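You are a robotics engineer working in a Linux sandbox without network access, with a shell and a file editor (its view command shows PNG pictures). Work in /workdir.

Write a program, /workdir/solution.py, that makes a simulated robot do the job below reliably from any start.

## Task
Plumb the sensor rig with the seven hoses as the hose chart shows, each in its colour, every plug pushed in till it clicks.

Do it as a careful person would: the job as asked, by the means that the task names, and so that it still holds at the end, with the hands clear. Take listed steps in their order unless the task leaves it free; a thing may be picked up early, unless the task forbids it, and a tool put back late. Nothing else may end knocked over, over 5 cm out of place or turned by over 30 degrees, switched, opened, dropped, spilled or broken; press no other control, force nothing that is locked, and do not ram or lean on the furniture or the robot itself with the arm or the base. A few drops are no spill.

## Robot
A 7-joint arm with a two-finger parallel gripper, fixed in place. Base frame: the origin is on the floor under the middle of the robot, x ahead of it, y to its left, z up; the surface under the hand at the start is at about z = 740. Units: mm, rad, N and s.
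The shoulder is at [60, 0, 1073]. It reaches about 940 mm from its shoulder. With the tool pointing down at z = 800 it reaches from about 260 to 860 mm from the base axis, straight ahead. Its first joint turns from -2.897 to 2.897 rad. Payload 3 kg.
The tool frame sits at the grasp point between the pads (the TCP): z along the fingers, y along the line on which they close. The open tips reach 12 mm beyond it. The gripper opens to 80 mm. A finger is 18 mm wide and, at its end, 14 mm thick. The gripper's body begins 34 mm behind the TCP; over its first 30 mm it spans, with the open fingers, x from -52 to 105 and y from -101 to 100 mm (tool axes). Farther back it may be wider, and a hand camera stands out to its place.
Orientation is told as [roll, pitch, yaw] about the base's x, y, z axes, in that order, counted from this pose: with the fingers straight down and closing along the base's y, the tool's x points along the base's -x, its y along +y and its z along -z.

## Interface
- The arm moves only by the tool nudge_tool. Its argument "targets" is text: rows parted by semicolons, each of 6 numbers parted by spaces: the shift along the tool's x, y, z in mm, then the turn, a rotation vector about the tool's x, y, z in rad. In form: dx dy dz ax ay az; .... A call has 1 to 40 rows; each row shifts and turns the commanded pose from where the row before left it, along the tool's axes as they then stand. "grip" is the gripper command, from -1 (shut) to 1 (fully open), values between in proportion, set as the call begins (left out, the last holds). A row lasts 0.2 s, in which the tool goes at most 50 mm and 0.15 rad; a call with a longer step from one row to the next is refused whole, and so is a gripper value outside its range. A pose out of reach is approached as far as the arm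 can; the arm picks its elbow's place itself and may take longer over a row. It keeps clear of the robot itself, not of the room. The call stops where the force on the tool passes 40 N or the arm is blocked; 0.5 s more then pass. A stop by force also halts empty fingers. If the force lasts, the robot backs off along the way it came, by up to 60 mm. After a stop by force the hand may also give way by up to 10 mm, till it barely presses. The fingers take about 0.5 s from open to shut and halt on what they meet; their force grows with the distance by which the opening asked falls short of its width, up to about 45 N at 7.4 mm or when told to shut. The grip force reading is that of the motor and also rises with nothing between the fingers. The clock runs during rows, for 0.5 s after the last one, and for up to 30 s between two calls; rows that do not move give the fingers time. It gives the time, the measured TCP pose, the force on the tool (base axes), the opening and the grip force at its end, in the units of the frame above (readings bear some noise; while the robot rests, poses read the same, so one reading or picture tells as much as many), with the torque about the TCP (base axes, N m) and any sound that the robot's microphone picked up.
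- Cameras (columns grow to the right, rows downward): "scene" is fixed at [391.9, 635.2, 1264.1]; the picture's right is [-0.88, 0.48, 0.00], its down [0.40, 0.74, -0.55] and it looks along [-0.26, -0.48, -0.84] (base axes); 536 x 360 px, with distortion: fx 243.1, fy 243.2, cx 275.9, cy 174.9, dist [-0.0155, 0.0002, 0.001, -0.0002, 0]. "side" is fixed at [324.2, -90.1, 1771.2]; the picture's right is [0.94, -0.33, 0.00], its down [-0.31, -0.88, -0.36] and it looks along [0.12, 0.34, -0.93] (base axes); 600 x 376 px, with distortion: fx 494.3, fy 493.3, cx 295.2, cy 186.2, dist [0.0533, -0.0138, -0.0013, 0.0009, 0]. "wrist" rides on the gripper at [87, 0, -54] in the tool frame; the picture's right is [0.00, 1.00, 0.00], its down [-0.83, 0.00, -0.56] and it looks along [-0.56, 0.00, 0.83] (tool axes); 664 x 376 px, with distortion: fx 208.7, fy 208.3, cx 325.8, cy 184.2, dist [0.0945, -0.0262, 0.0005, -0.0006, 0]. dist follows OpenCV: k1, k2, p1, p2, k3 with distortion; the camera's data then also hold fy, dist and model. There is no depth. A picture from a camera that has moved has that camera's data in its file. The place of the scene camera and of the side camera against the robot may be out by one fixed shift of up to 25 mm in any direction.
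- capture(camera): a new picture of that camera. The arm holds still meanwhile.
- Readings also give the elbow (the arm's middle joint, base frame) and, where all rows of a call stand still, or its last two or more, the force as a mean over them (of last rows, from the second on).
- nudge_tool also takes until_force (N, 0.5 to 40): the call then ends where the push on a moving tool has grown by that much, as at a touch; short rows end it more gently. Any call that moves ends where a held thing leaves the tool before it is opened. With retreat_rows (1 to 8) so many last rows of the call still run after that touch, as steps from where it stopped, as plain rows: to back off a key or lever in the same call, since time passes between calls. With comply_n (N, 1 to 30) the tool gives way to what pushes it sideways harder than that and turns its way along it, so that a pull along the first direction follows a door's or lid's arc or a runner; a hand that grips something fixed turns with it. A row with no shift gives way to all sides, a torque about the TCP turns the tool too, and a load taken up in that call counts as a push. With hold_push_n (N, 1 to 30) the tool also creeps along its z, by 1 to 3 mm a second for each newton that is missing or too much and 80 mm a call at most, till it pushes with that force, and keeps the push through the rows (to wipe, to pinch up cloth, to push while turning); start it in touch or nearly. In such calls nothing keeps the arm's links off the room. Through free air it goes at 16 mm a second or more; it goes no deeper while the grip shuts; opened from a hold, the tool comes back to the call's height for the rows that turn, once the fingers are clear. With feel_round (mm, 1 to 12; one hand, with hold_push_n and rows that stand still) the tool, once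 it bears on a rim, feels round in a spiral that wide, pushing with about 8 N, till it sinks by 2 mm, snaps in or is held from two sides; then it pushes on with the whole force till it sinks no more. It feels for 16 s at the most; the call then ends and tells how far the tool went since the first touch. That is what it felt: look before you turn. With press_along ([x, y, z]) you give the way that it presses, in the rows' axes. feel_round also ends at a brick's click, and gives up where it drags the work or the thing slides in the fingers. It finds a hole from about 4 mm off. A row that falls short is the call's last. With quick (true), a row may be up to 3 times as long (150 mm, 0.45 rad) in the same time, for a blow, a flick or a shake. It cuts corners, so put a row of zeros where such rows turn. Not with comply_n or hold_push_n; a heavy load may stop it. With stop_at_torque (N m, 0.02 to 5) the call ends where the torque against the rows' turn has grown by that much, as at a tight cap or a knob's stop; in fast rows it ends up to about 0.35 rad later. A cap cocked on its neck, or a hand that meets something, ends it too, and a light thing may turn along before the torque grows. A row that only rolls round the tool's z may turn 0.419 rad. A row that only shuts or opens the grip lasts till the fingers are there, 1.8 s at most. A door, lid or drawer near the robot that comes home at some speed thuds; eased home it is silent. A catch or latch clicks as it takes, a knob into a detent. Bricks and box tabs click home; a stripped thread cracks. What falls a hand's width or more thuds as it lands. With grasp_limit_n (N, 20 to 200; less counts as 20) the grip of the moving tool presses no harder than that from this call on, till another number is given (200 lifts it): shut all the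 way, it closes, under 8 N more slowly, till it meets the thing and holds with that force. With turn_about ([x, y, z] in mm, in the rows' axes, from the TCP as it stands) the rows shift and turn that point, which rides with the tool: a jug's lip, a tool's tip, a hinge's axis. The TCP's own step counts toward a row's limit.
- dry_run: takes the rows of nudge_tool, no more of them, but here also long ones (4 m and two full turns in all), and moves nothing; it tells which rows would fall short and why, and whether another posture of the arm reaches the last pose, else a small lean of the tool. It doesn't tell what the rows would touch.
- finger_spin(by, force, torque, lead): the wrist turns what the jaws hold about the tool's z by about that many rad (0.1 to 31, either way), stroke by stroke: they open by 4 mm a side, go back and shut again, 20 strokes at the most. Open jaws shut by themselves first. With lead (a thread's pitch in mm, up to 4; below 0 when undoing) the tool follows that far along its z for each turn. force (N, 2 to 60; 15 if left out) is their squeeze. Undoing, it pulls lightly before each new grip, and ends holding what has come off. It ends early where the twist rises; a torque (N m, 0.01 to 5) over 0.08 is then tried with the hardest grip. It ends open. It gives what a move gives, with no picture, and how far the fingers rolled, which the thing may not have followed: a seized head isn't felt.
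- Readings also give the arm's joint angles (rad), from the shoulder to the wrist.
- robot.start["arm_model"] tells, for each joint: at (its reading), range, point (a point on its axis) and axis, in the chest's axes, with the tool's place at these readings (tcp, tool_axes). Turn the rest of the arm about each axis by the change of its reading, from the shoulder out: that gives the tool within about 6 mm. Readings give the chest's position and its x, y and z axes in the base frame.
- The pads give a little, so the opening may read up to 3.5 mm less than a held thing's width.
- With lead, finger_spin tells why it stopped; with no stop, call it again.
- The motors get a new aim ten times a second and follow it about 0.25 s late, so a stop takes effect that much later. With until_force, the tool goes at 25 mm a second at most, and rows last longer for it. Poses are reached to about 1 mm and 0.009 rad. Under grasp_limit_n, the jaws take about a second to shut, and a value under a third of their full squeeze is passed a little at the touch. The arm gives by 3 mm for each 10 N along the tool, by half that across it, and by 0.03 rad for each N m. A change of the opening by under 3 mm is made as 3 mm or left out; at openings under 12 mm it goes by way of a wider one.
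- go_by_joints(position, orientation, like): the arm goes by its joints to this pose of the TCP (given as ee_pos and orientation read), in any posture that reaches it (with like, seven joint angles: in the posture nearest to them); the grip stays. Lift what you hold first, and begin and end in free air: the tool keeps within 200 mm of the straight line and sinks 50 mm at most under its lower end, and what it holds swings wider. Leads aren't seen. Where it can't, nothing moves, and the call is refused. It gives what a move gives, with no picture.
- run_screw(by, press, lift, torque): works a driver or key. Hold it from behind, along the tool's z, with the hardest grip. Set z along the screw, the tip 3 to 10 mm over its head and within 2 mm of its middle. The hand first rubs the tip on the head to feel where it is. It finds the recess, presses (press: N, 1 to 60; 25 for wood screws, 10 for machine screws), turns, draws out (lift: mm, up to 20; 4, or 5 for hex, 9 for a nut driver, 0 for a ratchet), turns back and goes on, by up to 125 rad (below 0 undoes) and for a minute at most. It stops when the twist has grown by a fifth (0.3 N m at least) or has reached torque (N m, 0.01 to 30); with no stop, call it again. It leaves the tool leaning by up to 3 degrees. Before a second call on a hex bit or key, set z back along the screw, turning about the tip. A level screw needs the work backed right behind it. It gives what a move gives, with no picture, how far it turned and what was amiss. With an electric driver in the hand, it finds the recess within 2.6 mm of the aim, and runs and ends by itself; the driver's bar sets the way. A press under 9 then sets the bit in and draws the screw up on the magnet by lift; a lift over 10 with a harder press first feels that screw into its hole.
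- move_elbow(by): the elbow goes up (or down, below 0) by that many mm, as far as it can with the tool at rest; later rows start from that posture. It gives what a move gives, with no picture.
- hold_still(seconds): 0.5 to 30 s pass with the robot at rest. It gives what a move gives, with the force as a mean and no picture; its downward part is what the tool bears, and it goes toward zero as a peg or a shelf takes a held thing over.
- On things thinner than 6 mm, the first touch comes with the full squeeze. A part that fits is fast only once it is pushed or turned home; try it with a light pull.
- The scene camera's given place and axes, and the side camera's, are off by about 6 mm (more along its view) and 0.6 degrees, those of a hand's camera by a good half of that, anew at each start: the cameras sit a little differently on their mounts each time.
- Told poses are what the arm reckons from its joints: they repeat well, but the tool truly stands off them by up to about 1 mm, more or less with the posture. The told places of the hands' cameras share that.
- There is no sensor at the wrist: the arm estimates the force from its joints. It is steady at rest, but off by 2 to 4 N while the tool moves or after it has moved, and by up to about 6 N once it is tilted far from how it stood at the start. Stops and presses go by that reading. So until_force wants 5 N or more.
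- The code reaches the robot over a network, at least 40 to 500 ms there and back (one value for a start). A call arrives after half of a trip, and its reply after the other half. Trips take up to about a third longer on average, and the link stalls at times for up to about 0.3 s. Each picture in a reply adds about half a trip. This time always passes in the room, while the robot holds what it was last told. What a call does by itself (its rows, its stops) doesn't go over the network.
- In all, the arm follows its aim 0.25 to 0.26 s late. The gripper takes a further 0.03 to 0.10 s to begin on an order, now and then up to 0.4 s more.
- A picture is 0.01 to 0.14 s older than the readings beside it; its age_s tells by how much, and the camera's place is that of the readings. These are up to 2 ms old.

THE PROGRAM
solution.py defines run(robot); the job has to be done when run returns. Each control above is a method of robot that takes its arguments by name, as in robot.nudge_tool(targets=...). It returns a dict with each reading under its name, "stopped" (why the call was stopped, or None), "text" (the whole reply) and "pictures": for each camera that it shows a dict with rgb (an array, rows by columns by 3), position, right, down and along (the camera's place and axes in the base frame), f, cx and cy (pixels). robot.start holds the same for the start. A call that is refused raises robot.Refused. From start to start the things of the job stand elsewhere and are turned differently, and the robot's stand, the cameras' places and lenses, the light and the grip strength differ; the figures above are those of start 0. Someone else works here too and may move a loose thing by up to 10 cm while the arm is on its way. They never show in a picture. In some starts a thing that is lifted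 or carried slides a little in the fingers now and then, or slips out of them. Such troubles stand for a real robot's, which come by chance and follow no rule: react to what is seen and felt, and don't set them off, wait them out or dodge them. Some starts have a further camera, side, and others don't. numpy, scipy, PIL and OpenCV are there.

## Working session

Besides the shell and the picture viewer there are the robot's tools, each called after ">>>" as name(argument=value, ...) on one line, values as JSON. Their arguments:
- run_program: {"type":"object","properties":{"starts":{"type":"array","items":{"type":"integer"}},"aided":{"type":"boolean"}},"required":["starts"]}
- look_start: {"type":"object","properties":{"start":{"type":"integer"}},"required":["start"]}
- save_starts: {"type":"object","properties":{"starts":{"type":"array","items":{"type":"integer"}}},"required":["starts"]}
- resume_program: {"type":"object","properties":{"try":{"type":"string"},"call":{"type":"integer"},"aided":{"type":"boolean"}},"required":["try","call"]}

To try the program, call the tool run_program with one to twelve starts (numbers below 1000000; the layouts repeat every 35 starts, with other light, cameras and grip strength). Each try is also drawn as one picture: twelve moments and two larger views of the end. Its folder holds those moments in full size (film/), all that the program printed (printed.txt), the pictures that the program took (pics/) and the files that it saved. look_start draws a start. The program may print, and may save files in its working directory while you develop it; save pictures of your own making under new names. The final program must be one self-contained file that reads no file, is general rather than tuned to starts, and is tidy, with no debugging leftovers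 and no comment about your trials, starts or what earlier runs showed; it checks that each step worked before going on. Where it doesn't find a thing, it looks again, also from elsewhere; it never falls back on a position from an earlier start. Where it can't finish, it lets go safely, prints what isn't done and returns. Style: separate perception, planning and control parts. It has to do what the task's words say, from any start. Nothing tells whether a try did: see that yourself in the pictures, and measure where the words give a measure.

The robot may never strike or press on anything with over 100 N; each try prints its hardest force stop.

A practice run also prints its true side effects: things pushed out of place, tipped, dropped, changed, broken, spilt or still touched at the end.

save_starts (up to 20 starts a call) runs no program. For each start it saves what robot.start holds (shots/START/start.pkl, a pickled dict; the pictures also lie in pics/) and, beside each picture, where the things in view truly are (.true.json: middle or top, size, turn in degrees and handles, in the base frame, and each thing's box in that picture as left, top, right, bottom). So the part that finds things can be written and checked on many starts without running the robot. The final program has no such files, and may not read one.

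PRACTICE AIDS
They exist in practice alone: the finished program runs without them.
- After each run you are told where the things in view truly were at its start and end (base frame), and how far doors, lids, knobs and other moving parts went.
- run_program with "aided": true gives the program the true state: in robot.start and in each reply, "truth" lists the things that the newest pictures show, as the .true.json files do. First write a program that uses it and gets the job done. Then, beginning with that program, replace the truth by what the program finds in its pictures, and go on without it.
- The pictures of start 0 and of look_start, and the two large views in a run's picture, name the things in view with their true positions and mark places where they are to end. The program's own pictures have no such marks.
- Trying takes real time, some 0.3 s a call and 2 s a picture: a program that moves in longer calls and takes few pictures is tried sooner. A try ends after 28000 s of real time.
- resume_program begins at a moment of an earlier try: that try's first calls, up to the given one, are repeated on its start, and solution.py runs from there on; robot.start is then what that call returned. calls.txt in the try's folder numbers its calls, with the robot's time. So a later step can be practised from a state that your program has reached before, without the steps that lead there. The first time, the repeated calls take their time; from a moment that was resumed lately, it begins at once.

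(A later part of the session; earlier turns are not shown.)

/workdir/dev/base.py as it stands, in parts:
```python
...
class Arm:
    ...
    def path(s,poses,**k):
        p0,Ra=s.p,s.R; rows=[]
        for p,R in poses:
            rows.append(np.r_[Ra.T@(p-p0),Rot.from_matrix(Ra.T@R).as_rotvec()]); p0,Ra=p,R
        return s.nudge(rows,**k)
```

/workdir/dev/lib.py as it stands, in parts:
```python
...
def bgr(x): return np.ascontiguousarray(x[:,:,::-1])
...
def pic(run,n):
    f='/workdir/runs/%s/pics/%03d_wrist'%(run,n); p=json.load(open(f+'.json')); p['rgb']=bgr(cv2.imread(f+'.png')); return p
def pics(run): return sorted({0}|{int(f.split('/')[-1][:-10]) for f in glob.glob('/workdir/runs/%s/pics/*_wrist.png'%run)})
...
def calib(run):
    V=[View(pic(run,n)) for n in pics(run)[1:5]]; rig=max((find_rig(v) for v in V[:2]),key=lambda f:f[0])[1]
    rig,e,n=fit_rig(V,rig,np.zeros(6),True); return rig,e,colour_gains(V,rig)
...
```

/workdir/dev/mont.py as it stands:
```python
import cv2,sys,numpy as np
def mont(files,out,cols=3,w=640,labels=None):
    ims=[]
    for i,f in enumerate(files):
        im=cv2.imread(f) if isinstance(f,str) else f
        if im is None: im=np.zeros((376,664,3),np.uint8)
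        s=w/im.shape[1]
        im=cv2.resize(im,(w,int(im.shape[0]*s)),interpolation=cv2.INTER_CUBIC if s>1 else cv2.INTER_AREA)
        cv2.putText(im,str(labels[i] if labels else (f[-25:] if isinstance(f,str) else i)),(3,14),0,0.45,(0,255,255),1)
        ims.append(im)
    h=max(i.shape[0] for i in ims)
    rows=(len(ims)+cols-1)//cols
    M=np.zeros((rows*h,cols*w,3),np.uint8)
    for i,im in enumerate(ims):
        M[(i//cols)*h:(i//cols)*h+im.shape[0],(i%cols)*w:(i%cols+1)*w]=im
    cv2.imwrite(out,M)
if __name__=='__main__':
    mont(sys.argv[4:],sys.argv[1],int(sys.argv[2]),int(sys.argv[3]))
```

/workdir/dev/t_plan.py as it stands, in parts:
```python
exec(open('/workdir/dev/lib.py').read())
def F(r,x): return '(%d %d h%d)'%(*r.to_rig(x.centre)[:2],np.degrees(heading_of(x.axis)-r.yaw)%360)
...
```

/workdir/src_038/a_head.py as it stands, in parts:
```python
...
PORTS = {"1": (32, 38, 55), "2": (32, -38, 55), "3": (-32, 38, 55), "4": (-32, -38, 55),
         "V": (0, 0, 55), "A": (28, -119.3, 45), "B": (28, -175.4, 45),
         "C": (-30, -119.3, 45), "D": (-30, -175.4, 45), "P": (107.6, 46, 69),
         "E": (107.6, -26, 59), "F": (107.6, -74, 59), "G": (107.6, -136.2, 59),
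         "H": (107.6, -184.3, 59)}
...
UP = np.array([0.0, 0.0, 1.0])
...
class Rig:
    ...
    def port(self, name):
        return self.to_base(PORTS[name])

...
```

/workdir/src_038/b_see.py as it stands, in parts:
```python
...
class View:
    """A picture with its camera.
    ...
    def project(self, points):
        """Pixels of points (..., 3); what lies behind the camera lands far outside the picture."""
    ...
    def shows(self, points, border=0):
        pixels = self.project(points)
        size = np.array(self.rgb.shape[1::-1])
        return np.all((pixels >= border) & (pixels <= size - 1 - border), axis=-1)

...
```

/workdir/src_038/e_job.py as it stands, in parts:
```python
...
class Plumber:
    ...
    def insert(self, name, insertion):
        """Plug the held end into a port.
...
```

View /workdir/runs/039_start157523/film.png

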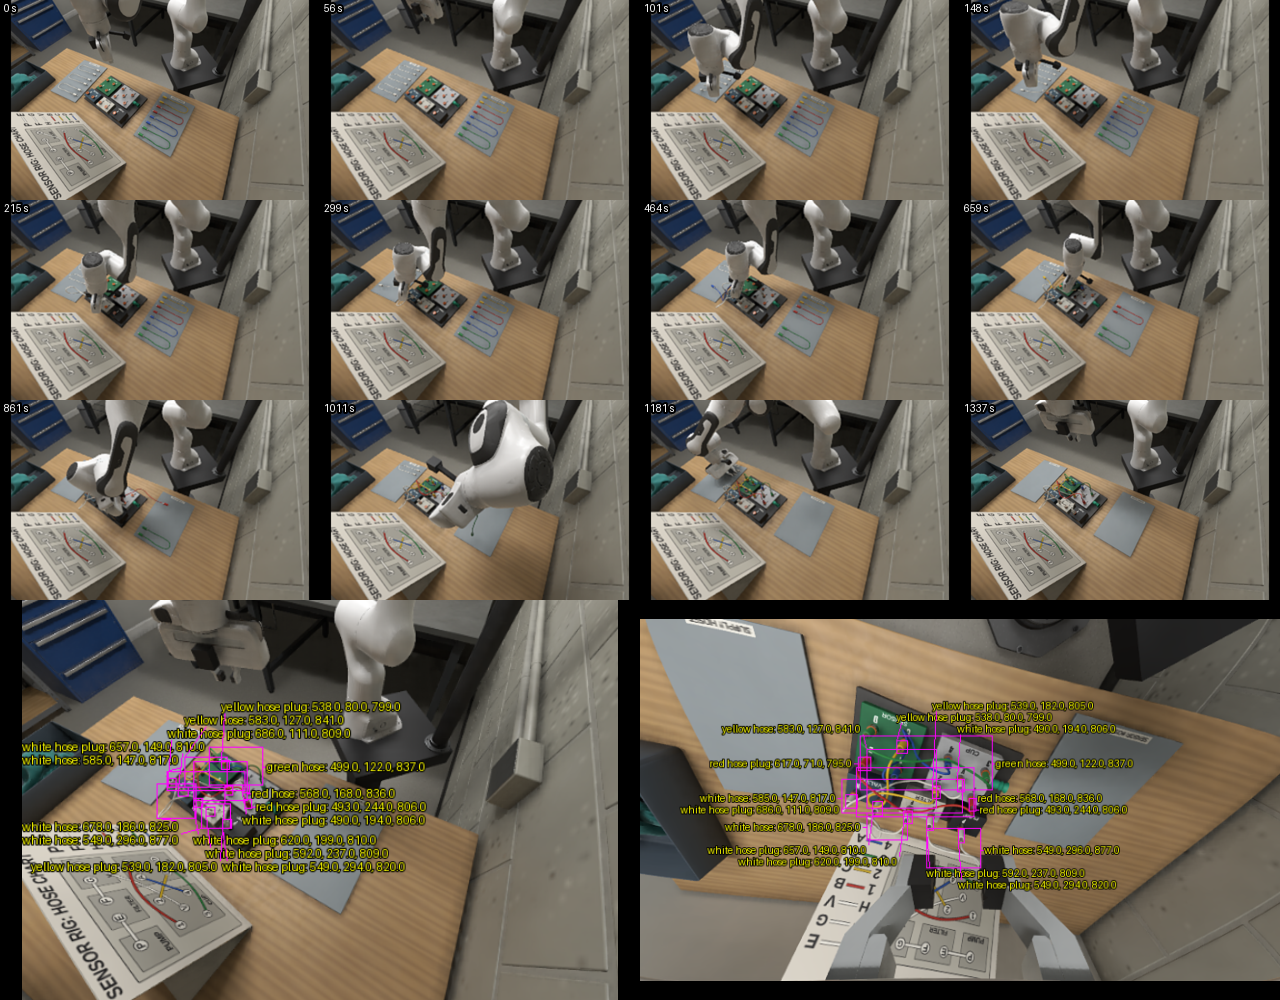

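```bash
cd /workdir; cat dev/crop.py; cat dev/lib.py | head -60; cat src/x_log.py; cat src/x_resume.py src/x_probe.py; for d in runs/039_*; do echo $d $(ls $d/pics | wc -l) $(ls $d/pics | grep png | tail -4); done
```

```text
import os
if os.path.exists('/workdir/view/a.png'): os.remove('/workdir/view/a.png')
import sys,cv2,numpy as np,glob
# crop.py run x0 y0 x1 y1 scale cols n n n
run=sys.argv[1]; x0,y0,x1,y1=map(int,sys.argv[2:6]); sc=float(sys.argv[6]); cols=int(sys.argv[7]); T=[]
for n in sys.argv[8:]:
    r=run
    if ':' in n: r,n=n.split(':')
    F=sorted(glob.glob('/workdir/runs/%s/pics/*_wrist.png'%r),key=lambda f:int(f.split('/')[-1][:-10])); f=F[int(n)-(not F[0].endswith('/000_wrist.png'))]
    t=cv2.resize(cv2.imread(f)[y0:y1,x0:x1],None,fx=sc,fy=sc,interpolation=cv2.INTER_CUBIC); cv2.putText(t,n,(2,12),0,0.45,(0,255,255)); T.append(t)
while len(T)%cols: T.append(T[0]*0)
cv2.imwrite('/workdir/view/a.png',np.vstack([np.hstack(T[i:i+cols]) for i in range(0,len(T),cols)]))
import sys,pickle,glob,json,time; sys.path.insert(0,'/workdir/dev')
for f in ('a_head','b_see','c_plan','d_arm','e_job'): exec(open('/workdir/src/%s.py'%f).read())
from mont import mont
def bgr(x): return np.ascontiguousarray(x[:,:,::-1])
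_C=np.column_stack([[0,1,0],[-0.83,0,-0.56],[-0.56,0,0.83]]); _C=_C/np.linalg.norm(_C,axis=0)
def pic(run,n):
    f='/workdir/runs/%s/pics/%03d_wrist'%(run,n); p=json.load(open(f+'.json')); p['rgb']=bgr(cv2.imread(f+'.png')); return p
def pics(run): return sorted({0}|{int(f.split('/')[-1][:-10]) for f in glob.glob('/workdir/runs/%s/pics/*_wrist.png'%run)})
def pose_of(p):
    T=np.column_stack([p[k] for k in ('right','down','along')])@_C.T
    return Pose(np.array(p['position'])-T@CAMERA,np.arctan2(T[0,1],-T[1,1]),np.arctan2(-T[2,0],-T[2,2]))
def calib(run):
    V=[View(pic(run,n)) for n in pics(run)[1:5]]; rig=max((find_rig(v) for v in V[:2]),key=lambda f:f[0])[1]
    rig,e,n=fit_rig(V,rig,np.zeros(6),True); return rig,e,colour_gains(V,rig)
np.set_printoptions(precision=1,suppress=True,linewidth=200)
def dec(x):
    if isinstance(x,tuple) and len(x)==2 and isinstance(x[0],str) and isinstance(x[1],dict):
        o=object.__new__(globals()[x[0]]); o.__dict__.update({k:dec(v) for k,v in x[1].items()}); return o
    if isinstance(x,list): return [dec(y) for y in x]
    if isinstance(x,dict): return {k:dec(v) for k,v in x.items()}
    return x
def state(run,call,tag): return dec(pickle.load(open('/workdir/runs/%s/state_%04d_%s.pkl'%(run,call,tag),'rb')))


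# ---- development log ----
import functools, traceback, pickle, time as _t
_LOG=open('log.txt','w'); _S={'cap':3000}
np.set_printoptions(precision=1,suppress=True,linewidth=220)
def L(*a):
    _LOG.write('%6.1f '%_S['p'].arm.reading['time_s']+' '.join(str(x) for x in a)+'\n'); _LOG.flush()
def _f(x):
    p=_S['p']; r=p.rig
    if isinstance(x,Plug): return 'Plug(%s h%.0f r%.0f)'%(r.to_rig(x.centre).round().astype(int),np.degrees(wrap(heading_of(x.axis)-r.yaw))%360,np.degrees(np.arcsin(x.axis[2])))
    if isinstance(x,Pose): return 'Pose(%s h%.0f t%.0f)'%(r.to_rig(x.position).round().astype(int),np.degrees(x.heading-r.yaw)%360,np.degrees(x.tilt))
    if isinstance(x,Insertion): return 'Ins(%s)'%_f(x.at_post)
    if isinstance(x,Hold): return 'Hold(%s %.0f)'%(x.centre,np.degrees(x.lean))
    if isinstance(x,(list,tuple)): return '['+' '.join(_f(y) for y in x)+']'
    if isinstance(x,(View,Plumber,Obstacles,Mats,Rig,Arm,Eye)): return '.'
    if isinstance(x,float): return '%.2f'%x
    return str(x)
def _q():
    a=_S['p'].arm; return 'q %s skew %.2f'%(np.array(a.reading['joint angles']),a.skew)
def _truth(point):
    T=[t for t in _S['p'].arm.reading.get('truth') or [] if 'plug' in t['name']]
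    return min(T,key=lambda t:np.linalg.norm(t['centre']-point),default=None)
def _save(tag,a):
    p=_S['p']; enc=lambda x:(type(x).__name__,{k:enc(v) for k,v in vars(x).items()}) if isinstance(x,(Plug,Pose,Hold,Rig,Mats,Insertion)) else [enc(y) for y in x] if isinstance(x,list) else {k:enc(v) for k,v in x.items()} if isinstance(x,dict) else x
    st={k:enc(v) for k,v in vars(p).items() if k not in('arm','eye')}
    pickle.dump({'st':st,'error':p.eye.error,'gains':p.eye.gains,'aim':p.arm.aim,'args':enc(list(a))},open('state_%04d_%s.pkl'%(_S['n'],tag),'wb'))
def _wrap(owner,name,args=False,save=False):
    fn=owner[name] if isinstance(owner,dict) else getattr(owner,name)
    @functools.wraps(fn)
    def w(*a,**k):
        if save: _save(name,a[1:]); L('>>',name,_f(a[1:]),'call',_S['n'],_q())
        try: r=fn(*a,**k)
        except Trouble as e: L(name,'TROUBLE',e,_f(_S['p'].arm.pose)); raise
        if not save: L(name,_f(a) if args else '','->',_f(r))
        return r
    if isinstance(owner,dict): owner[name]=w
    else: setattr(owner,name,w)
for n in ('loose_plugs','plan_set_down'): _wrap(globals(),n)
for n in ('seat','pick','set_down','unplug','sweep_clear'): _wrap(Plumber,n)
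for n in ('insert','plug_next','lay_out','carry'): _wrap(Plumber,n,True,True)
_uf=Arm.unfold
def _unf(s):
    x=_q(); _uf(s); L('unfold',x,'>',_q(),s.reading['stopped'] or '')
Arm.unfold=_unf
_in=Plumber.inspect
def _insp(s):
    b=set(s.seated); _in(s); L('inspect lost',b-s.seated,'pic',_S['k'])
Plumber.inspect=_insp
_fl=Arm.feel
def _feel(s,*a,**k):
    r=_fl(s,*a,**k)
    if r and k.get('force',0)>=9: L('   caught',_f(s.pose),'F',s.force)
    return r
Arm.feel=_feel
_fh=fit_held
def fit_held(views,hold):
    r=_fh(views,hold); d=r[1].centre-hold.centre; _S['view']=views[-1]
    _S['held']='slide %.1f y %.1f score %.2f'%(d@hold.axis,d[1],r[0])
    if len(views)==1: L('held',_S['held'],'pic',_S['k'],_hand())
    if not r[1].sound: L('unsound',_S['held'],'pic',_S['k'])
    return r
def _hand():
    pose=_S['p'].arm.pose; t=_truth(pose.position)
    if not t or np.linalg.norm(t['centre']-pose.position)>40: return ''
    return 'hand %s lean %.0f'%(pose.to_tool(np.array(t['centre'])),t['tilt']*0+-np.degrees(pose.tilt)+abs(90-t['tilt']))
_mp=measure_plug
def measure_plug(close,distant,colour,guess,rig,sup):
    r=_mp(close,distant,colour,guess,rig,sup); t=_truth(r.centre); x=''
    if t and np.linalg.norm(t['centre']-r.centre)<20: x='true d %s rise %d'%(rig.axes.T@(t['centre']-r.centre),abs(90-t['tilt']))
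    else: t=None
    L('measure',_f(r),x,'side %.2f'%outline_match(close[:1],colour,r,1.2),'pic',_S['k'])
    pickle.dump((_S['k'],len(distant),colour,guess.centre,guess.axis,rig.origin,rig.yaw,_S['p'].eye.error,_S['p'].eye.gains,t),open('measure_%03d.pkl'%_S['k'],'wb'))
    return r
_sight=Plumber.sight
def _sg(s,name,facing):
    r=_sight(s,name,facing); P=s.rig.port(name); sc,seen=match_port(_S['view'],P,6.); _S['P']=P; _S['B']=tool_axes(facing[0],0)*[1,-1,-1]; _S['t']=[]
    L('sight',_S['held'],'port %.2f'%sc,(seen-P)@_S['B'],'pic',_S['k']); return r
Plumber.sight=_sg
def _state():
    p=_S['p']; pose=p.arm.pose; t=_truth(pose.position); B=_S['B']; x='ball %s'%((pose.to_base(p.holding.ball)-_S['P'])@B) if p.holding else ''
    if t and np.linalg.norm(t['centre']-pose.position)<40: x+=' true %s hand %s tilt %s'%((t['centre']-_S['P'])@B,pose.to_tool(np.array(t['centre'])),t['tilt'])
    return x+' F %s'%(p.arm.force@B)
_touch=Plumber.touch
def _tc(s,*a):
    r=_touch(s,*a); _S['t'].append('-' if r is None else '%.1f'%r); return r
Plumber.touch=_tc
def _after(name):
    fn=getattr(Plumber,name)
    def w(s,*a,**k):
        _S['quiet']=[]
        try: r=fn(s,*a,**k)
        except Trouble: L('  ',name,'failed',' '.join(_S['t']),_state()); _S['t']=[]; raise
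        finally: q=_S['quiet']; _S['quiet']=None
        L('  ',name,_f(s.arm.clicked if name=='push' else r),' '.join(_S['t']),_f(s.holding) if name=='turn_upright' else '',_state(),' '.join(q) if name=='push' else ''); _S['t']=[]; return r
    setattr(Plumber,name,w)
for n in ('turn_upright','find_hole','stand_over','push','regrip','draw_out'): _after(n)
_fp=Plumber.find_plug
def _find(s,colour):
    try: return _fp(s,colour)
    except Trouble: _where(s,colour); raise
def _where(s,colour): L('truth',[(s.rig.to_rig(np.array(t['centre'])).round().astype(int).tolist(),t['tilt']) for t in s.arm.reading.get('truth') or [] if 'plug' in t['name'] and colour in t['name']],'pic',_S['k'])
Plumber.find_plug=_find
_sc=Plumber.spot
def _scan(s,views,colours,*a):
    r=_sc(s,views,colours,*a)
    if s.anchor is not None and not s.choose_plug(colours[0]): _where(s,colours[0])
    return r
Plumber.spot=_scan
_cr=Plumber.track_rig
def _check(s,*a):
    o=s.rig; r=_cr(s,*a)
    if s.rig is not o: L('rig moved',s.rig.origin-o.origin,'%.2f'%np.degrees(s.rig.yaw-o.yaw))
    return r
Plumber.track_rig=_check
class _Cap(BaseException): pass
class _R:
    def __init__(s,r): s.r=r; s.start=r.start; s.Refused=r.Refused; _S.setdefault('n',0)
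    def __getattr__(s,n):
        fn=getattr(s.r,n)
        def w(**k):
            r=fn(**k); _S['n']+=1; p=_S['p']
            if n=='dry_run' and 'every row is in reach' not in r: L('   dry no',r['text'][:200].replace('\n',' '))
            if n=='move_elbow': x=_q(); p.arm.note(r); L('   elbow',x,'>',_q(),r['stopped'] or '')
            if n=='capture': _S['k']=_S.get('k',0)+1; L('   pic',_S['k'])
            if n=='nudge_tool':
                p.arm.reading=r
                if r['time_s']>_S['cap']: raise _Cap
                if _S.get('quiet') is not None: _S['quiet'].append('%.0f@%.0f'%(r['force'][2],r['ee_pos'][2]-_S['P'][2]))
                elif (r['stopped'] and 'as much as was asked' not in r['stopped']) or r.get('heard') or np.linalg.norm(r['force'])>12: L('     #%d'%_S['n'],_f(p.arm.pose) if p.rig else '','F',r['force'],r['grip_width'],r.get('heard',''),(r['stopped'] or '')[:110])
            return r
        return w
_init=Plumber.__init__
def _i(s,robot): _init(s,robot); _S['p']=s
Plumber.__init__=_i
_run=run
def run(robot):
    try: _run(_R(robot))
    except (Exception,_Cap): L(traceback.format_exc()); print(traceback.format_exc()[-100:])
    print('seated',''.join(sorted(_S['p'].seated)))

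import base64
def _dec(x):
    if isinstance(x,tuple) and len(x)==2 and isinstance(x[0],str) and isinstance(x[1],dict):
        o=object.__new__(globals()[x[0]]); o.__dict__.update({k:_dec(v) for k,v in x[1].items()}); return o
    if isinstance(x,list): return [_dec(y) for y in x]
    if isinstance(x,dict): return {k:_dec(v) for k,v in x.items()}
    return x
def go(p,args):
    name,ins=args; arm=p.arm; facing=(ins.home.heading,ins.home.tilt)
    arm.raise_elbow(); p.track_rig([p.eye.look()],6)
    port=p.sight(name,facing); p.turn_upright(port,facing); p.find_hole(port,facing)
    B=_S['B']; a=level(facing[0]); l=level(facing[0]+np.pi/2)
    def st(tag=''):
        t=_truth(arm.pose.position); c=np.array(t['centre'])
        L('ST',tag,'tcp',((arm.pose.position-port)@B),'c',((c-port)@B),'hand',arm.pose.to_tool(c),'t',t['tilt'],'F',(arm.force@B).round(),arm.width,arm.clicked)
    lowest=Insertion.into(port,p.holding,*facing).home.position[2]-6
    p.holding=p.holding.upright(facing[1]); arm.clicked=False
    p.push(port,port+a,facing[0],lowest); st('pushed')
    for _ in range(3): arm.shift(UP*0.3*arm.force[2],rest=2); st('eased')
    arm.grip(18); arm.shift(rest=3); st('open')
    p.eye.look()
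    p.holding=Hold(np.array([-1.5,0,11.]),np.pi/2-facing[1])
    side=(arm.pose.position-port)@l
    arm.move(Pose.placing(p.holding.centre,port+side*l+14*UP,*facing),speed=15); st('moved')
    arm.grip(0); arm.shift(rest=2); st('shut')
    for i in range(9):
        arm.shift(UP*-1,UP*-1,rest=2); st('push')
        if arm.clicked: break
    arm.shift(UP*0.4*arm.force[2]); arm.grip(22); st('end')

def _run(robot):
    s=_dec(pickle.loads(base64.b64decode('gASVpA0AAAAAAAB9lCiMAnN0lH2UKIwDcmlnlIwDUmlnlH2UKIwGb3JpZ2lulIwWbnVtcHkuX2NvcmUubXVsdGlhcnJheZSMDF9yZWNvbnN0cnVjdJSTlIwFbnVtcHmUjAduZGFycmF5lJOUSwCFlEMBYpSHlFKUKEsBSwOFlGgKjAVkdHlwZZSTlIwCZjiUiYiHlFKUKEsDjAE8lE5OTkr/////Sv////9LAHSUYolDGFgzz5Du33pAGBoI1jCadUA+d0Bijh+HQJR0lGKMA3lhd5RoB4wGc2NhbGFylJOUaBZDCM0Zmaqj7eI/lIaUUpR1hpSMBG1hdHOUjARNYXRzlH2UKIwGaGVpZ2h0lGgdaBZDCD53QGKOk4dAlIaUUpSMBWVkZ2VzlF2UKGgJaAxLAIWUaA6HlFKUKEsBSxBLA4aUaBaJQoABAABiqa6m4n3Yv0aNMs9rkO2/gI2dpUyTe0A8jTLPa5Dtv5Gprqbifdg/VZDN/3bFXMDUqa6m4n3YPy+NMs9rkO0//8u7xW9yh8A8jTLPa5Dtv5Gprqbifdi/7gPiETjCcUDIYcimem/pv7xegZHdauO/iVssC1Y0eEBQjTLPa5DtPzOprqbifdi/XVAarWAiY8DUqa6m4n3Yvy+NMs9rkO0/J9TJwDopgMBFoHj/zlvjv5MRyjDyeuk/KVLWEJC9dsA8jTLPa5DtP5Gprqbifdg/HVP0uP1JgsDFYcimem/pP75egZHdauM/hsjbGaSxhMAb6BY6TpjjPxFl3a+JTOm/y5pt7Ji7aEC2AiaED6bjP3mwJFXcQem/JgeCwKKRaEBiqa6m4n3YP0aNMs9rkO2/DUPMtyaockB0JVoEsPviPxCx0Yjewum/cDYBj/k6akAVuFtpKmTjP66ReJuWdOm/jm7WE/xQaUAIbQKF40zjP9oXcylBhum/bDCHL+aOaUCUdJRiaAloDEsAhZRoDoeUUpQoSwFLDksDhpRoFolCUAEAADOprqbifdi/UI0yz2uQ7b+0NuOE66JpQJGprqbifdg/PI0yz2uQ7T9rIG472xd+wF2NMs9rkO2/76iupuJ92L9WpYiRHfeAQO3uLzlVyee/LAd9s9xn5b/Ev4tYjH58QC+NMs9rkO0/1KmupuJ92L/QmdtvM/qGwPTSYXBdC+Y/usDtSR8y57/O2Jb7QaN/wJGprqbifdg/PI0yz2uQ7b9j87ZNSg9zwLyTkcUhXuU/LApIPhPS57+zcMc7LXx+wC+NMs9rkO2/1KmupuJ92D/LwIhaPQ9/QAKXCeDIweW/whs2TTF35z9j9Ro4qfZ0QJGprqbifdi/PI0yz2uQ7T8QQ75s7TdUQKSXCWzVbeW/rCrWJvTD5z8kFbKgX4d0QF2NMs9rkO0/76iupuJ92D9KAtzvT2+JwOnuLzlVyec/MAd9s9xn5T/Z7eDw/rOFwJR0lGJldYaUjAZzZWF0ZWSUj5QojAFHlIwBRpSQjAVseWluZ5R9lCiMBXdoaXRllF2UKIwEUGx1Z5R9lCiMBmNlbnRyZZRoCWgMSwCFlGgOh5RSlChLAUsDhZRoFolDGGAalyqxA4dADqsWW2+uaUA+d0BijpOHQJR0lGKMBGF4aXOUaAloDEsAhZRoDoeUUpQoSwFLA4WUaBaJQxjefZ69mKXkv5Zk4lSzcug/AAAAAAAAAACUdJRidYaUaEB9lChoQmgJaAxLAIWUaA6HlFKUKEsBSwOFlGgWiUMYC82iqQ8dhkDxiZzwCYlmQD53QGKOk4dAlHSUYmhJaAloDEsAhZRoDoeUUpQoSwFLA4WUaBaJQxi0U3d+MC/lv8JJxSbc++c/AAAAAAAAAACUdJRidYaUZYwEYmx1ZZRdlChoQH2UKGhCaAloDEsAhZRoDoeUUpQoSwFLA4WUaBaJQxiTfD5qT8R0QHxLX2NiQYBA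PndAYo6Th0CUdJRiaEloCWgMSwCFlGgOh5RSlChLAUsDhZRoFolDGMFVdFgJUeM/Z9vzuh2D6b8AAAAAAAAAgJR0lGJ1hpRoQH2UKGhCaAloDEsAhZRoDoeUUpQoSwFLA4WUaBaJQxiYBPL7at9yQNTbIfRjEX9APndAYo6Th0CUdJRiaEloCWgMSwCFlGgOh5RSlChLAUsDhZRoFolDGADxidm7j+M/gr7y/CpT6b8AAAAAAAAAgJR0lGJ1hpRljAZ5ZWxsb3eUXZQoaEB9lChoQmgJaAxLAIWUaA6HlFKUKEsBSwOFlGgWiUMYzhQqVidOZ0DSuj27TKV5QD53QGKOk4dAlHSUYmhJaAloDEsAhZRoDoeUUpQoSwFLA4WUaBaJQxh1e0ArHNDiPzeAho/C4um/AAAAAAAAAICUdJRidYaUaEB9lChoQmgJaAxLAIWUaA6HlFKUKEsBSwOFlGgWiUMYD/S3Yzwsa0DQN5YUFxJ7QD53QGKOk4dAlHSUYmhJaAloDEsAhZRoDoeUUpQoSwFLA4WUaBaJQxiTxg6flkTjP/0Q18mFjOm/AAAAAAAAAICUdJRidYaUZYwDcmVklF2UKGhAfZQoaEJoCWgMSwCFlGgOh5RSlChLAUsDhZRoFolDGHqnIk2OlG5AYKPj/phefEA+d0BijpOHQJR0lGJoSWgJaAxLAIWUaA6HlFKUKEsBSwOFlGgWiUMYoJ3hmI+z4z8iMTPnVTfpvwAAAAAAAACAlHSUYnWGlGhAfZQoaEJoCWgMSwCFlGgOh5RSlChLAUsDhZRoFolDGBIXunLWMHFAPGhZNN3PfUA+d0BijpOHQJR0lGJoSWgJaAxLAIWUaA6HlFKUKEsBSwOFlGgWiUMYJ+4vPNwd4z9W8tT1jKnpvwAAAAAAAACAlHSUYnWGlGWMBWdyZWVulF2UKGhAfZQoaEJoCWgMSwCFlGgOh5RSlChLAUsDhZRoFolDGOKfsfhQdXZA+MdY0hLpgEA+d0BijpOHQJR0lGJoSWgJaAxLAIWUaA6HlFKUKEsBSwOFlGgWiUMYI3HejwXA4z/+FEWdlC3pvwAAAAAAAACAlHSUYnWGlGhAfZQoaEJoCWgMSwCFlGgOh5RSlChLAUsDhZRoFolDGEXso/k9WXhAt+kVdU6lgUA+d0BijpOHQJR0lGJoSWgJaAxLAIWUaA6HlFKUKEsBSwOFlGgWiUMYoMmUF8bM4z97CDijjiPpvwAAAAAAAACAlHSUYnWGlGV1jAV0cmllZJRdlIwFc3BhcmWUXZQoaEB9lChoQmhFaEloTHWGlGhAfZQoaEJoVGhJaFp1hpRljAhleHBlY3RlZJR9lCiMAkZHlGgJaAxLAIWUaA6HlFKUKEsBSwOFlGgWiUMYanoKf9frg0BH+NT++hFSQFolLtySqIdAlHSUYowCSFaUaAloDEsAhZRoDoeUUpQoSwFLA4WUaBaJQxjhlg2XqXCDQLzj5Y8IU0BAPndAYo6Th0CUdJRidYwEaG9zZZRo6IwHaG9sZGluZ5SMBEhvbGSUfZQoaEJoCWgMSwCFlGgOh5RSlChLAUsDhZRoFolDGAYD8jJgmgjAAAAAAAAAAAAiBswM+0okQJR0lGKMBGxlYW6UaB1oFkMIGC1EVPsh6T+UhpRSlHWGlIwFdGFrZW6UaEB9lChoQmgJaAxLAIWUaA6HlFKUKEsBSwOFlGgWiUMYYCBawCkEhEDE6IqN8hdeQFYfCn0to4dAlHSUYmhJaAloDEsAhZRoDoeUUpQoSwFLA4WUaBaJQxjKKzyeiHvlv3tL85OSt+c/AAAAAAAAAACUdJRidYaUjARsYWlklGhAfZQoaEJo62hJaAloDEsAhZRoDoeUUpQoSwFLA4WUaBaJQxgKip5MOXmqvAAAAAAAAPC/AAAAAAAAAACUdJRidYaUjAhzZXRiYWNrc5RLAHWMBWVycm9ylGgJaAxLAIWUaA6HlFKUKEsBSwaFlGgWiUMwhswU17i49z8KY+4/j1voP7RMzy4lJhjA0gRQViF/Gb/nS6sqnI1JP9VTZjJXsYK/lHSUYowFZ2FpbnOUaAloDEsAhZRoDoeUUpQoSwFLA4WUaBaJQxgD1gpYK2DtPwIukrO+F/A/H/P32oh18T+UdJRijANhaW2UaAloDEsAhZRoDoeUUpQoSwFLA4WUaBaJQxg4eIA9gQ2DQC6Ava12RW5AAAAAAABwjECUdJRijARhcmdzlF2UKIwBSJSMCUluc2VydGlvbpR9lCiMB2F0X3Bvc3SUjARQb3NllH2UKIwIcG9zaXRpb26UaAloDEsAhZRoDoeUUpQoSwFLA4WUaBaJQxjVP/jdTguDQG+iCJmSQG5A+4f5pROsiUCUdJRijAdoZWFkaW5nlGgd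aBZDCIdE50oYV+Y/lIaUUpSMBHRpbHSUaB1oFkMIh0TnShhX1j+UhpRSlHWGlIwGdHVybmVklGoyAQAAfZQoajQBAABoCWgMSwCFlGgOh5RSlChLAUsDhZRoFolDGC5p0x8ra4NA4BIke1GCb0AsV3KB1r+JQJR0lGJqOwEAAGo+AQAAaj8BAABqQgEAAHWGlIwEaG9tZZRqMgEAAH2UKGo0AQAAaAloDEsAhZRoDoeUUpQoSwFLA4WUaBaJQxg7YH98ramDQOE7guQPKnBA+SM/TqOgiUCUdJRiajsBAABqPgEAAGo/AQAAakIBAAB1hpR1hpRldS4='))); _S['n']=152; _S['k']=0
    p=Plumber(robot); p.__dict__.update(s['st']); p.eye.error,p.eye.gains,p.arm.aim=s['error'],s['gains'],s['aim']
    go(p,s['args'])


def run(robot):
    arm = Arm(robot)
    top = arm.pose
    print(top)
    for speed, depth in ((12, 18.5), (12, 17), (12, 20), (12, 19), (8, 18.5), (8, 17), (6, 18.5)):
        arm.feel(top.shifted(UP * -depth), speed=speed)
        print(speed, depth, arm.pose.position.round(1), arm.force, arm.reading["stopped"])
        arm.move(top, speed=30)
        arm.move(top, speed=30)
runs/039_start105019 258 761_wrist.png 793_wrist.png 796_wrist.png 799_wrist.png
runs/039_start157523 262 837_wrist.png 869_wrist.png 872_wrist.png 875_wrist.png
runs/039_start210024 262 793_wrist.png 816_wrist.png 819_wrist.png 822_wrist.png
runs/039_start262525 260 793_wrist.png 816_wrist.png 819_wrist.png 822_wrist.png
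runs/039_start315026 264 814_wrist.png 839_wrist.png 842_wrist.png 845_wrist.png
runs/039_start367527 256 799_wrist.png 831_wrist.png 834_wrist.png 837_wrist.png
runs/039_start420029 308 961_wrist.png 963_wrist.png 994_wrist.png 997_wrist.png
runs/039_start472530 266 827_wrist.png 851_wrist.png 854_wrist.png 857_wrist.png
runs/039_start525032 276 862_wrist.png 893_wrist.png 897_wrist.png 900_wrist.png
runs/039_start52517 258 796_wrist.png 820_wrist.png 823_wrist.png 826_wrist.png
runs/039_start577533 262 817_wrist.png 850_wrist.png 853_wrist.png 856_wrist.png
runs/039_start630008 264 769_wrist.png 801_wrist.png 804_wrist.png 807_wrist.png
```

```bash
cd /workdir; cat > dev/endview.py <<'EOF'
import sys; sys.path.insert(0,'/workdir/dev')
exec(open('/workdir/dev/lib.py').read())
out=[]
for run in sys.argv[2:]:
    rig,e,g=calib(run)
    row=[]
    for n in pics(run)[-3:][:2]:
        v=View(pic(run,n),e,g)
        P=np.array([rig.port(k)+UP*14 for k in PORTS]); px=v.project(P)
        c=(px.min(0)+px.max(0))/2; S=2.0; W,H=160,110
        M=np.array([[S,0,(W-c[0])*S-0*W],[0,S,(H-c[1])*S]])
        M[0,2]=W*S/1.0/1-c[0]*S-W*S/2*0; M[0,2]=240-c[0]*S; M[1,2]=170-c[1]*S
        im=cv2.warpAffine(bgr(v.rgb),M,(480,340),flags=cv2.INTER_CUBIC)
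        for k,p in zip(PORTS,px):
            q=(M@np.r_[p,1]).astype(int); cv2.putText(im,k,(int(q[0])+7,int(q[1])-7),0,0.45,(255,0,255),1,cv2.LINE_AA)
        cv2.putText(im,run[9:],(3,14),0,0.5,(0,255,255),1)
        row.append(im)
    out.append(row[1] if sys.argv[1]=='one' else np.hstack(row))
cols=3 if sys.argv[1]=='one' else 1
while len(out)%cols: out.append(out[0]*0)
cv2.imwrite('/workdir/view/end.png',np.vstack([np.hstack(out[i:i+cols]) for i in range(0,len(out),cols)]))
EOF
time python3 dev/endview.py one $(cd runs; ls -d 039_*)
```

```text
real	0m16.126s
user	0m15.569s
sys	0m0.663s
```

View /workdir/view/end.png

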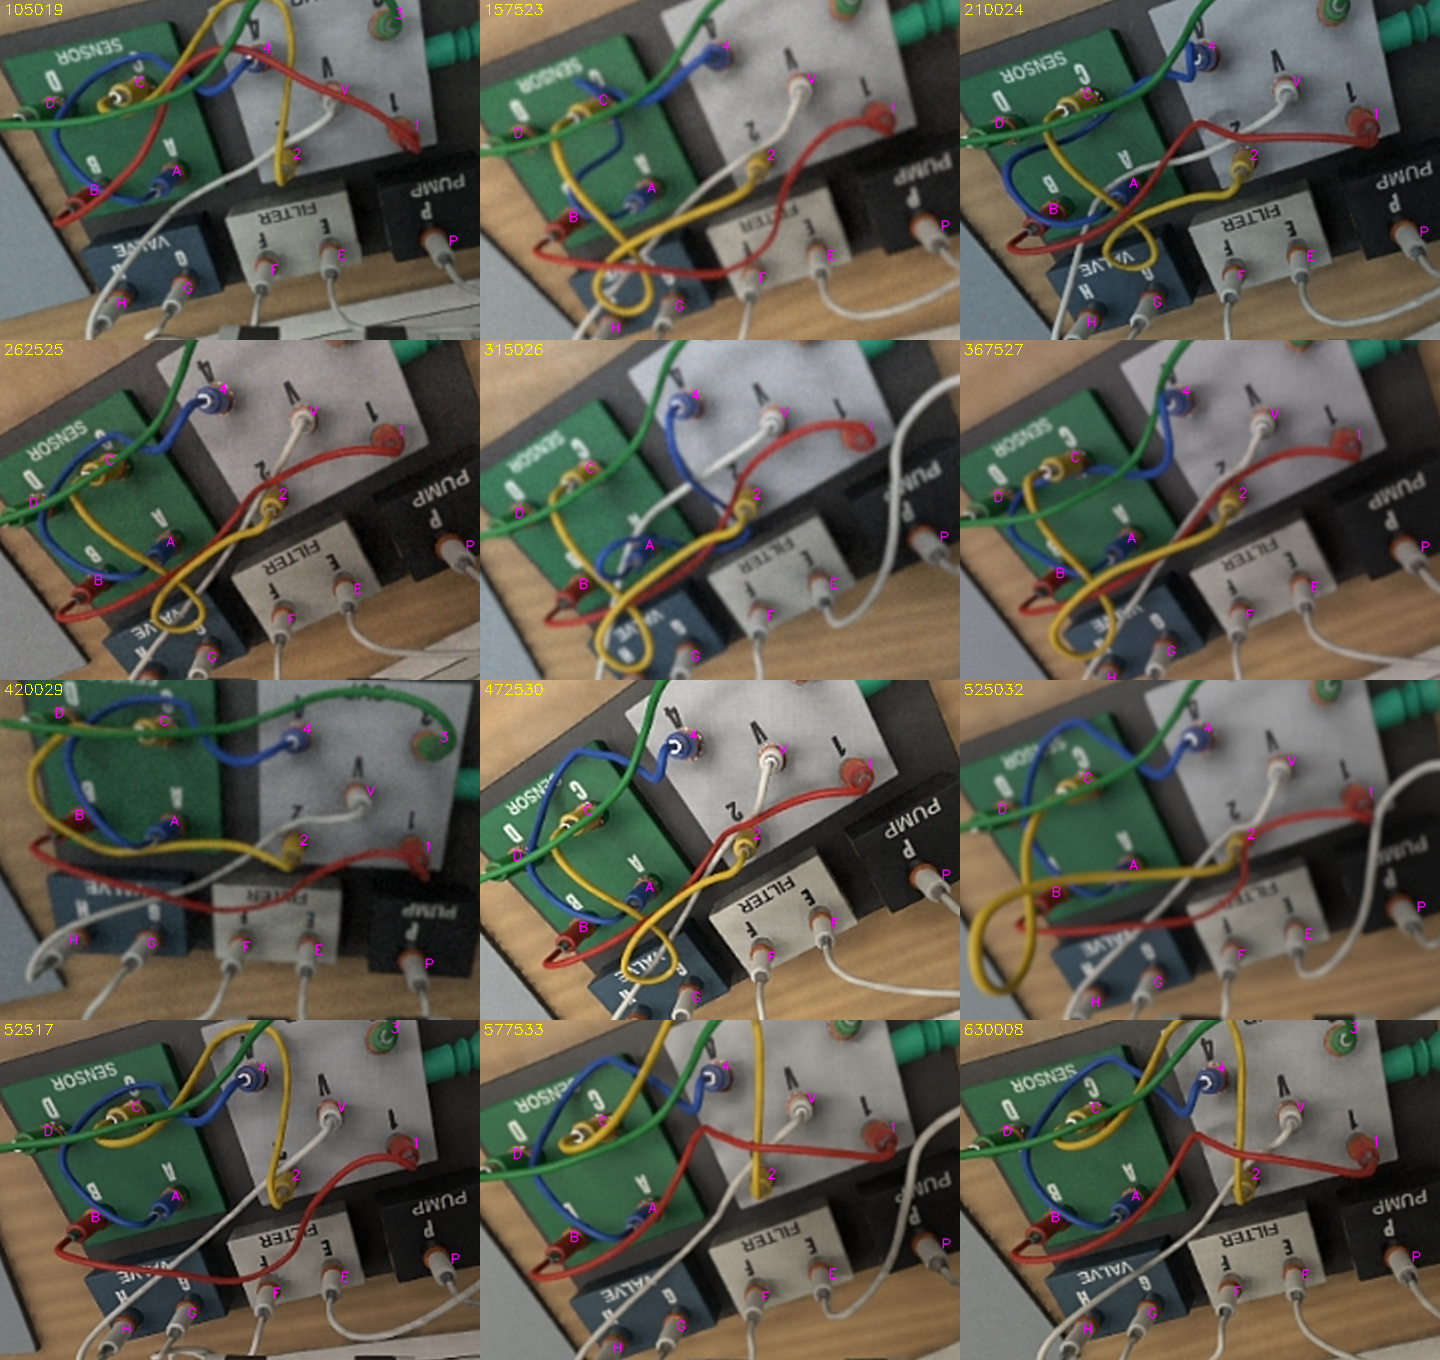

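```bash
cd /workdir; cat > dev/portview.py <<'EOF'
import sys; sys.path.insert(0,'/workdir/dev')
exec(open('/workdir/dev/lib.py').read())
run,name,first=sys.argv[1],sys.argv[2],int(sys.argv[3])
rig,e,g=calib(run); P=rig.port(name)+UP*6; C=[]
for n in pics(run):
    if n<first: continue
    v=View(pic(run,n),e,g); d=np.linalg.norm(v.position-P)
    if v.shows(P[None],15)[0]: C.append((d,n,v))
C=sorted(sorted(C,key=lambda c:c[0])[:int(sys.argv[4])],key=lambda c:c[1]); T=[]
for d,n,v in C:
    c=v.project(P[None])[0]; S=d/45
    im=cv2.warpAffine(bgr(v.rgb),np.array([[S,0,160-c[0]*S],[0,S,160-c[1]*S]]),(320,320),flags=cv2.INTER_CUBIC)
    cv2.putText(im,'%d d%d'%(n,d),(3,14),0,0.5,(0,255,255),1); T.append(im)
while len(T)%4: T.append(T[0]*0)
cv2.imwrite('/workdir/view/a.png',np.vstack([np.hstack(T[i:i+4]) for i in range(0,len(T),4)]))
EOF
python3 dev/portview.py 039_start157523 C 380 16
```

```text
(no output)
```

View /workdir/view/a.png

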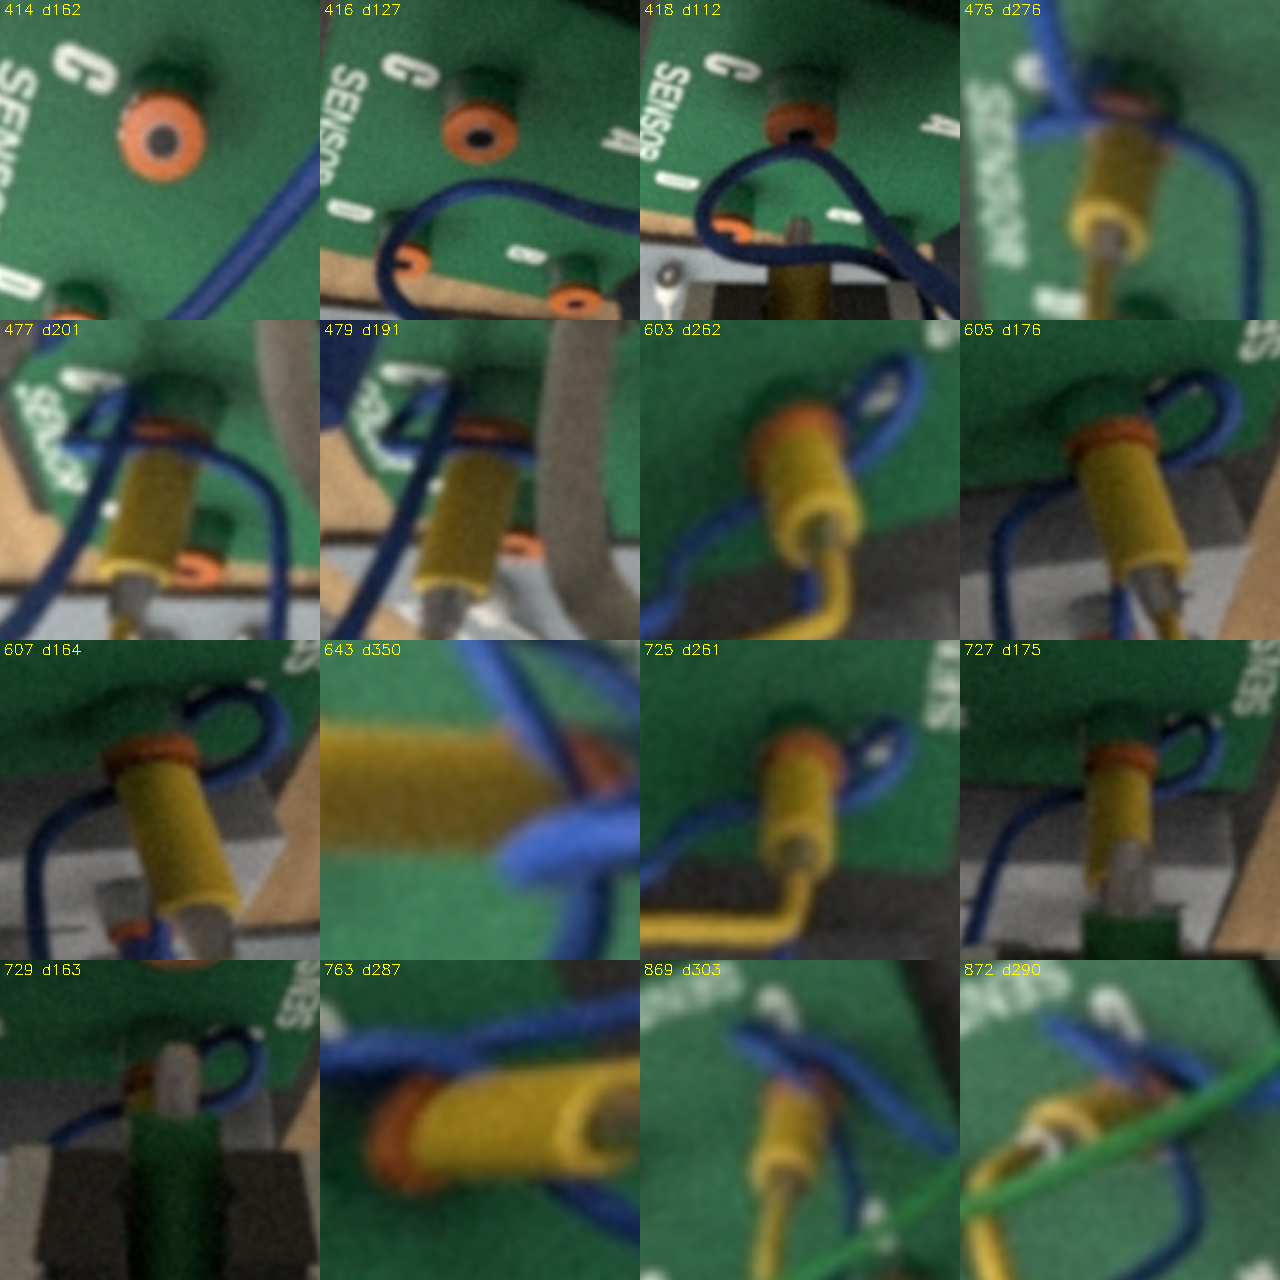

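```bash
cd /workdir; python3 dev/portview.py 039_start367527 C 380 12
```

```text
(no output)
```

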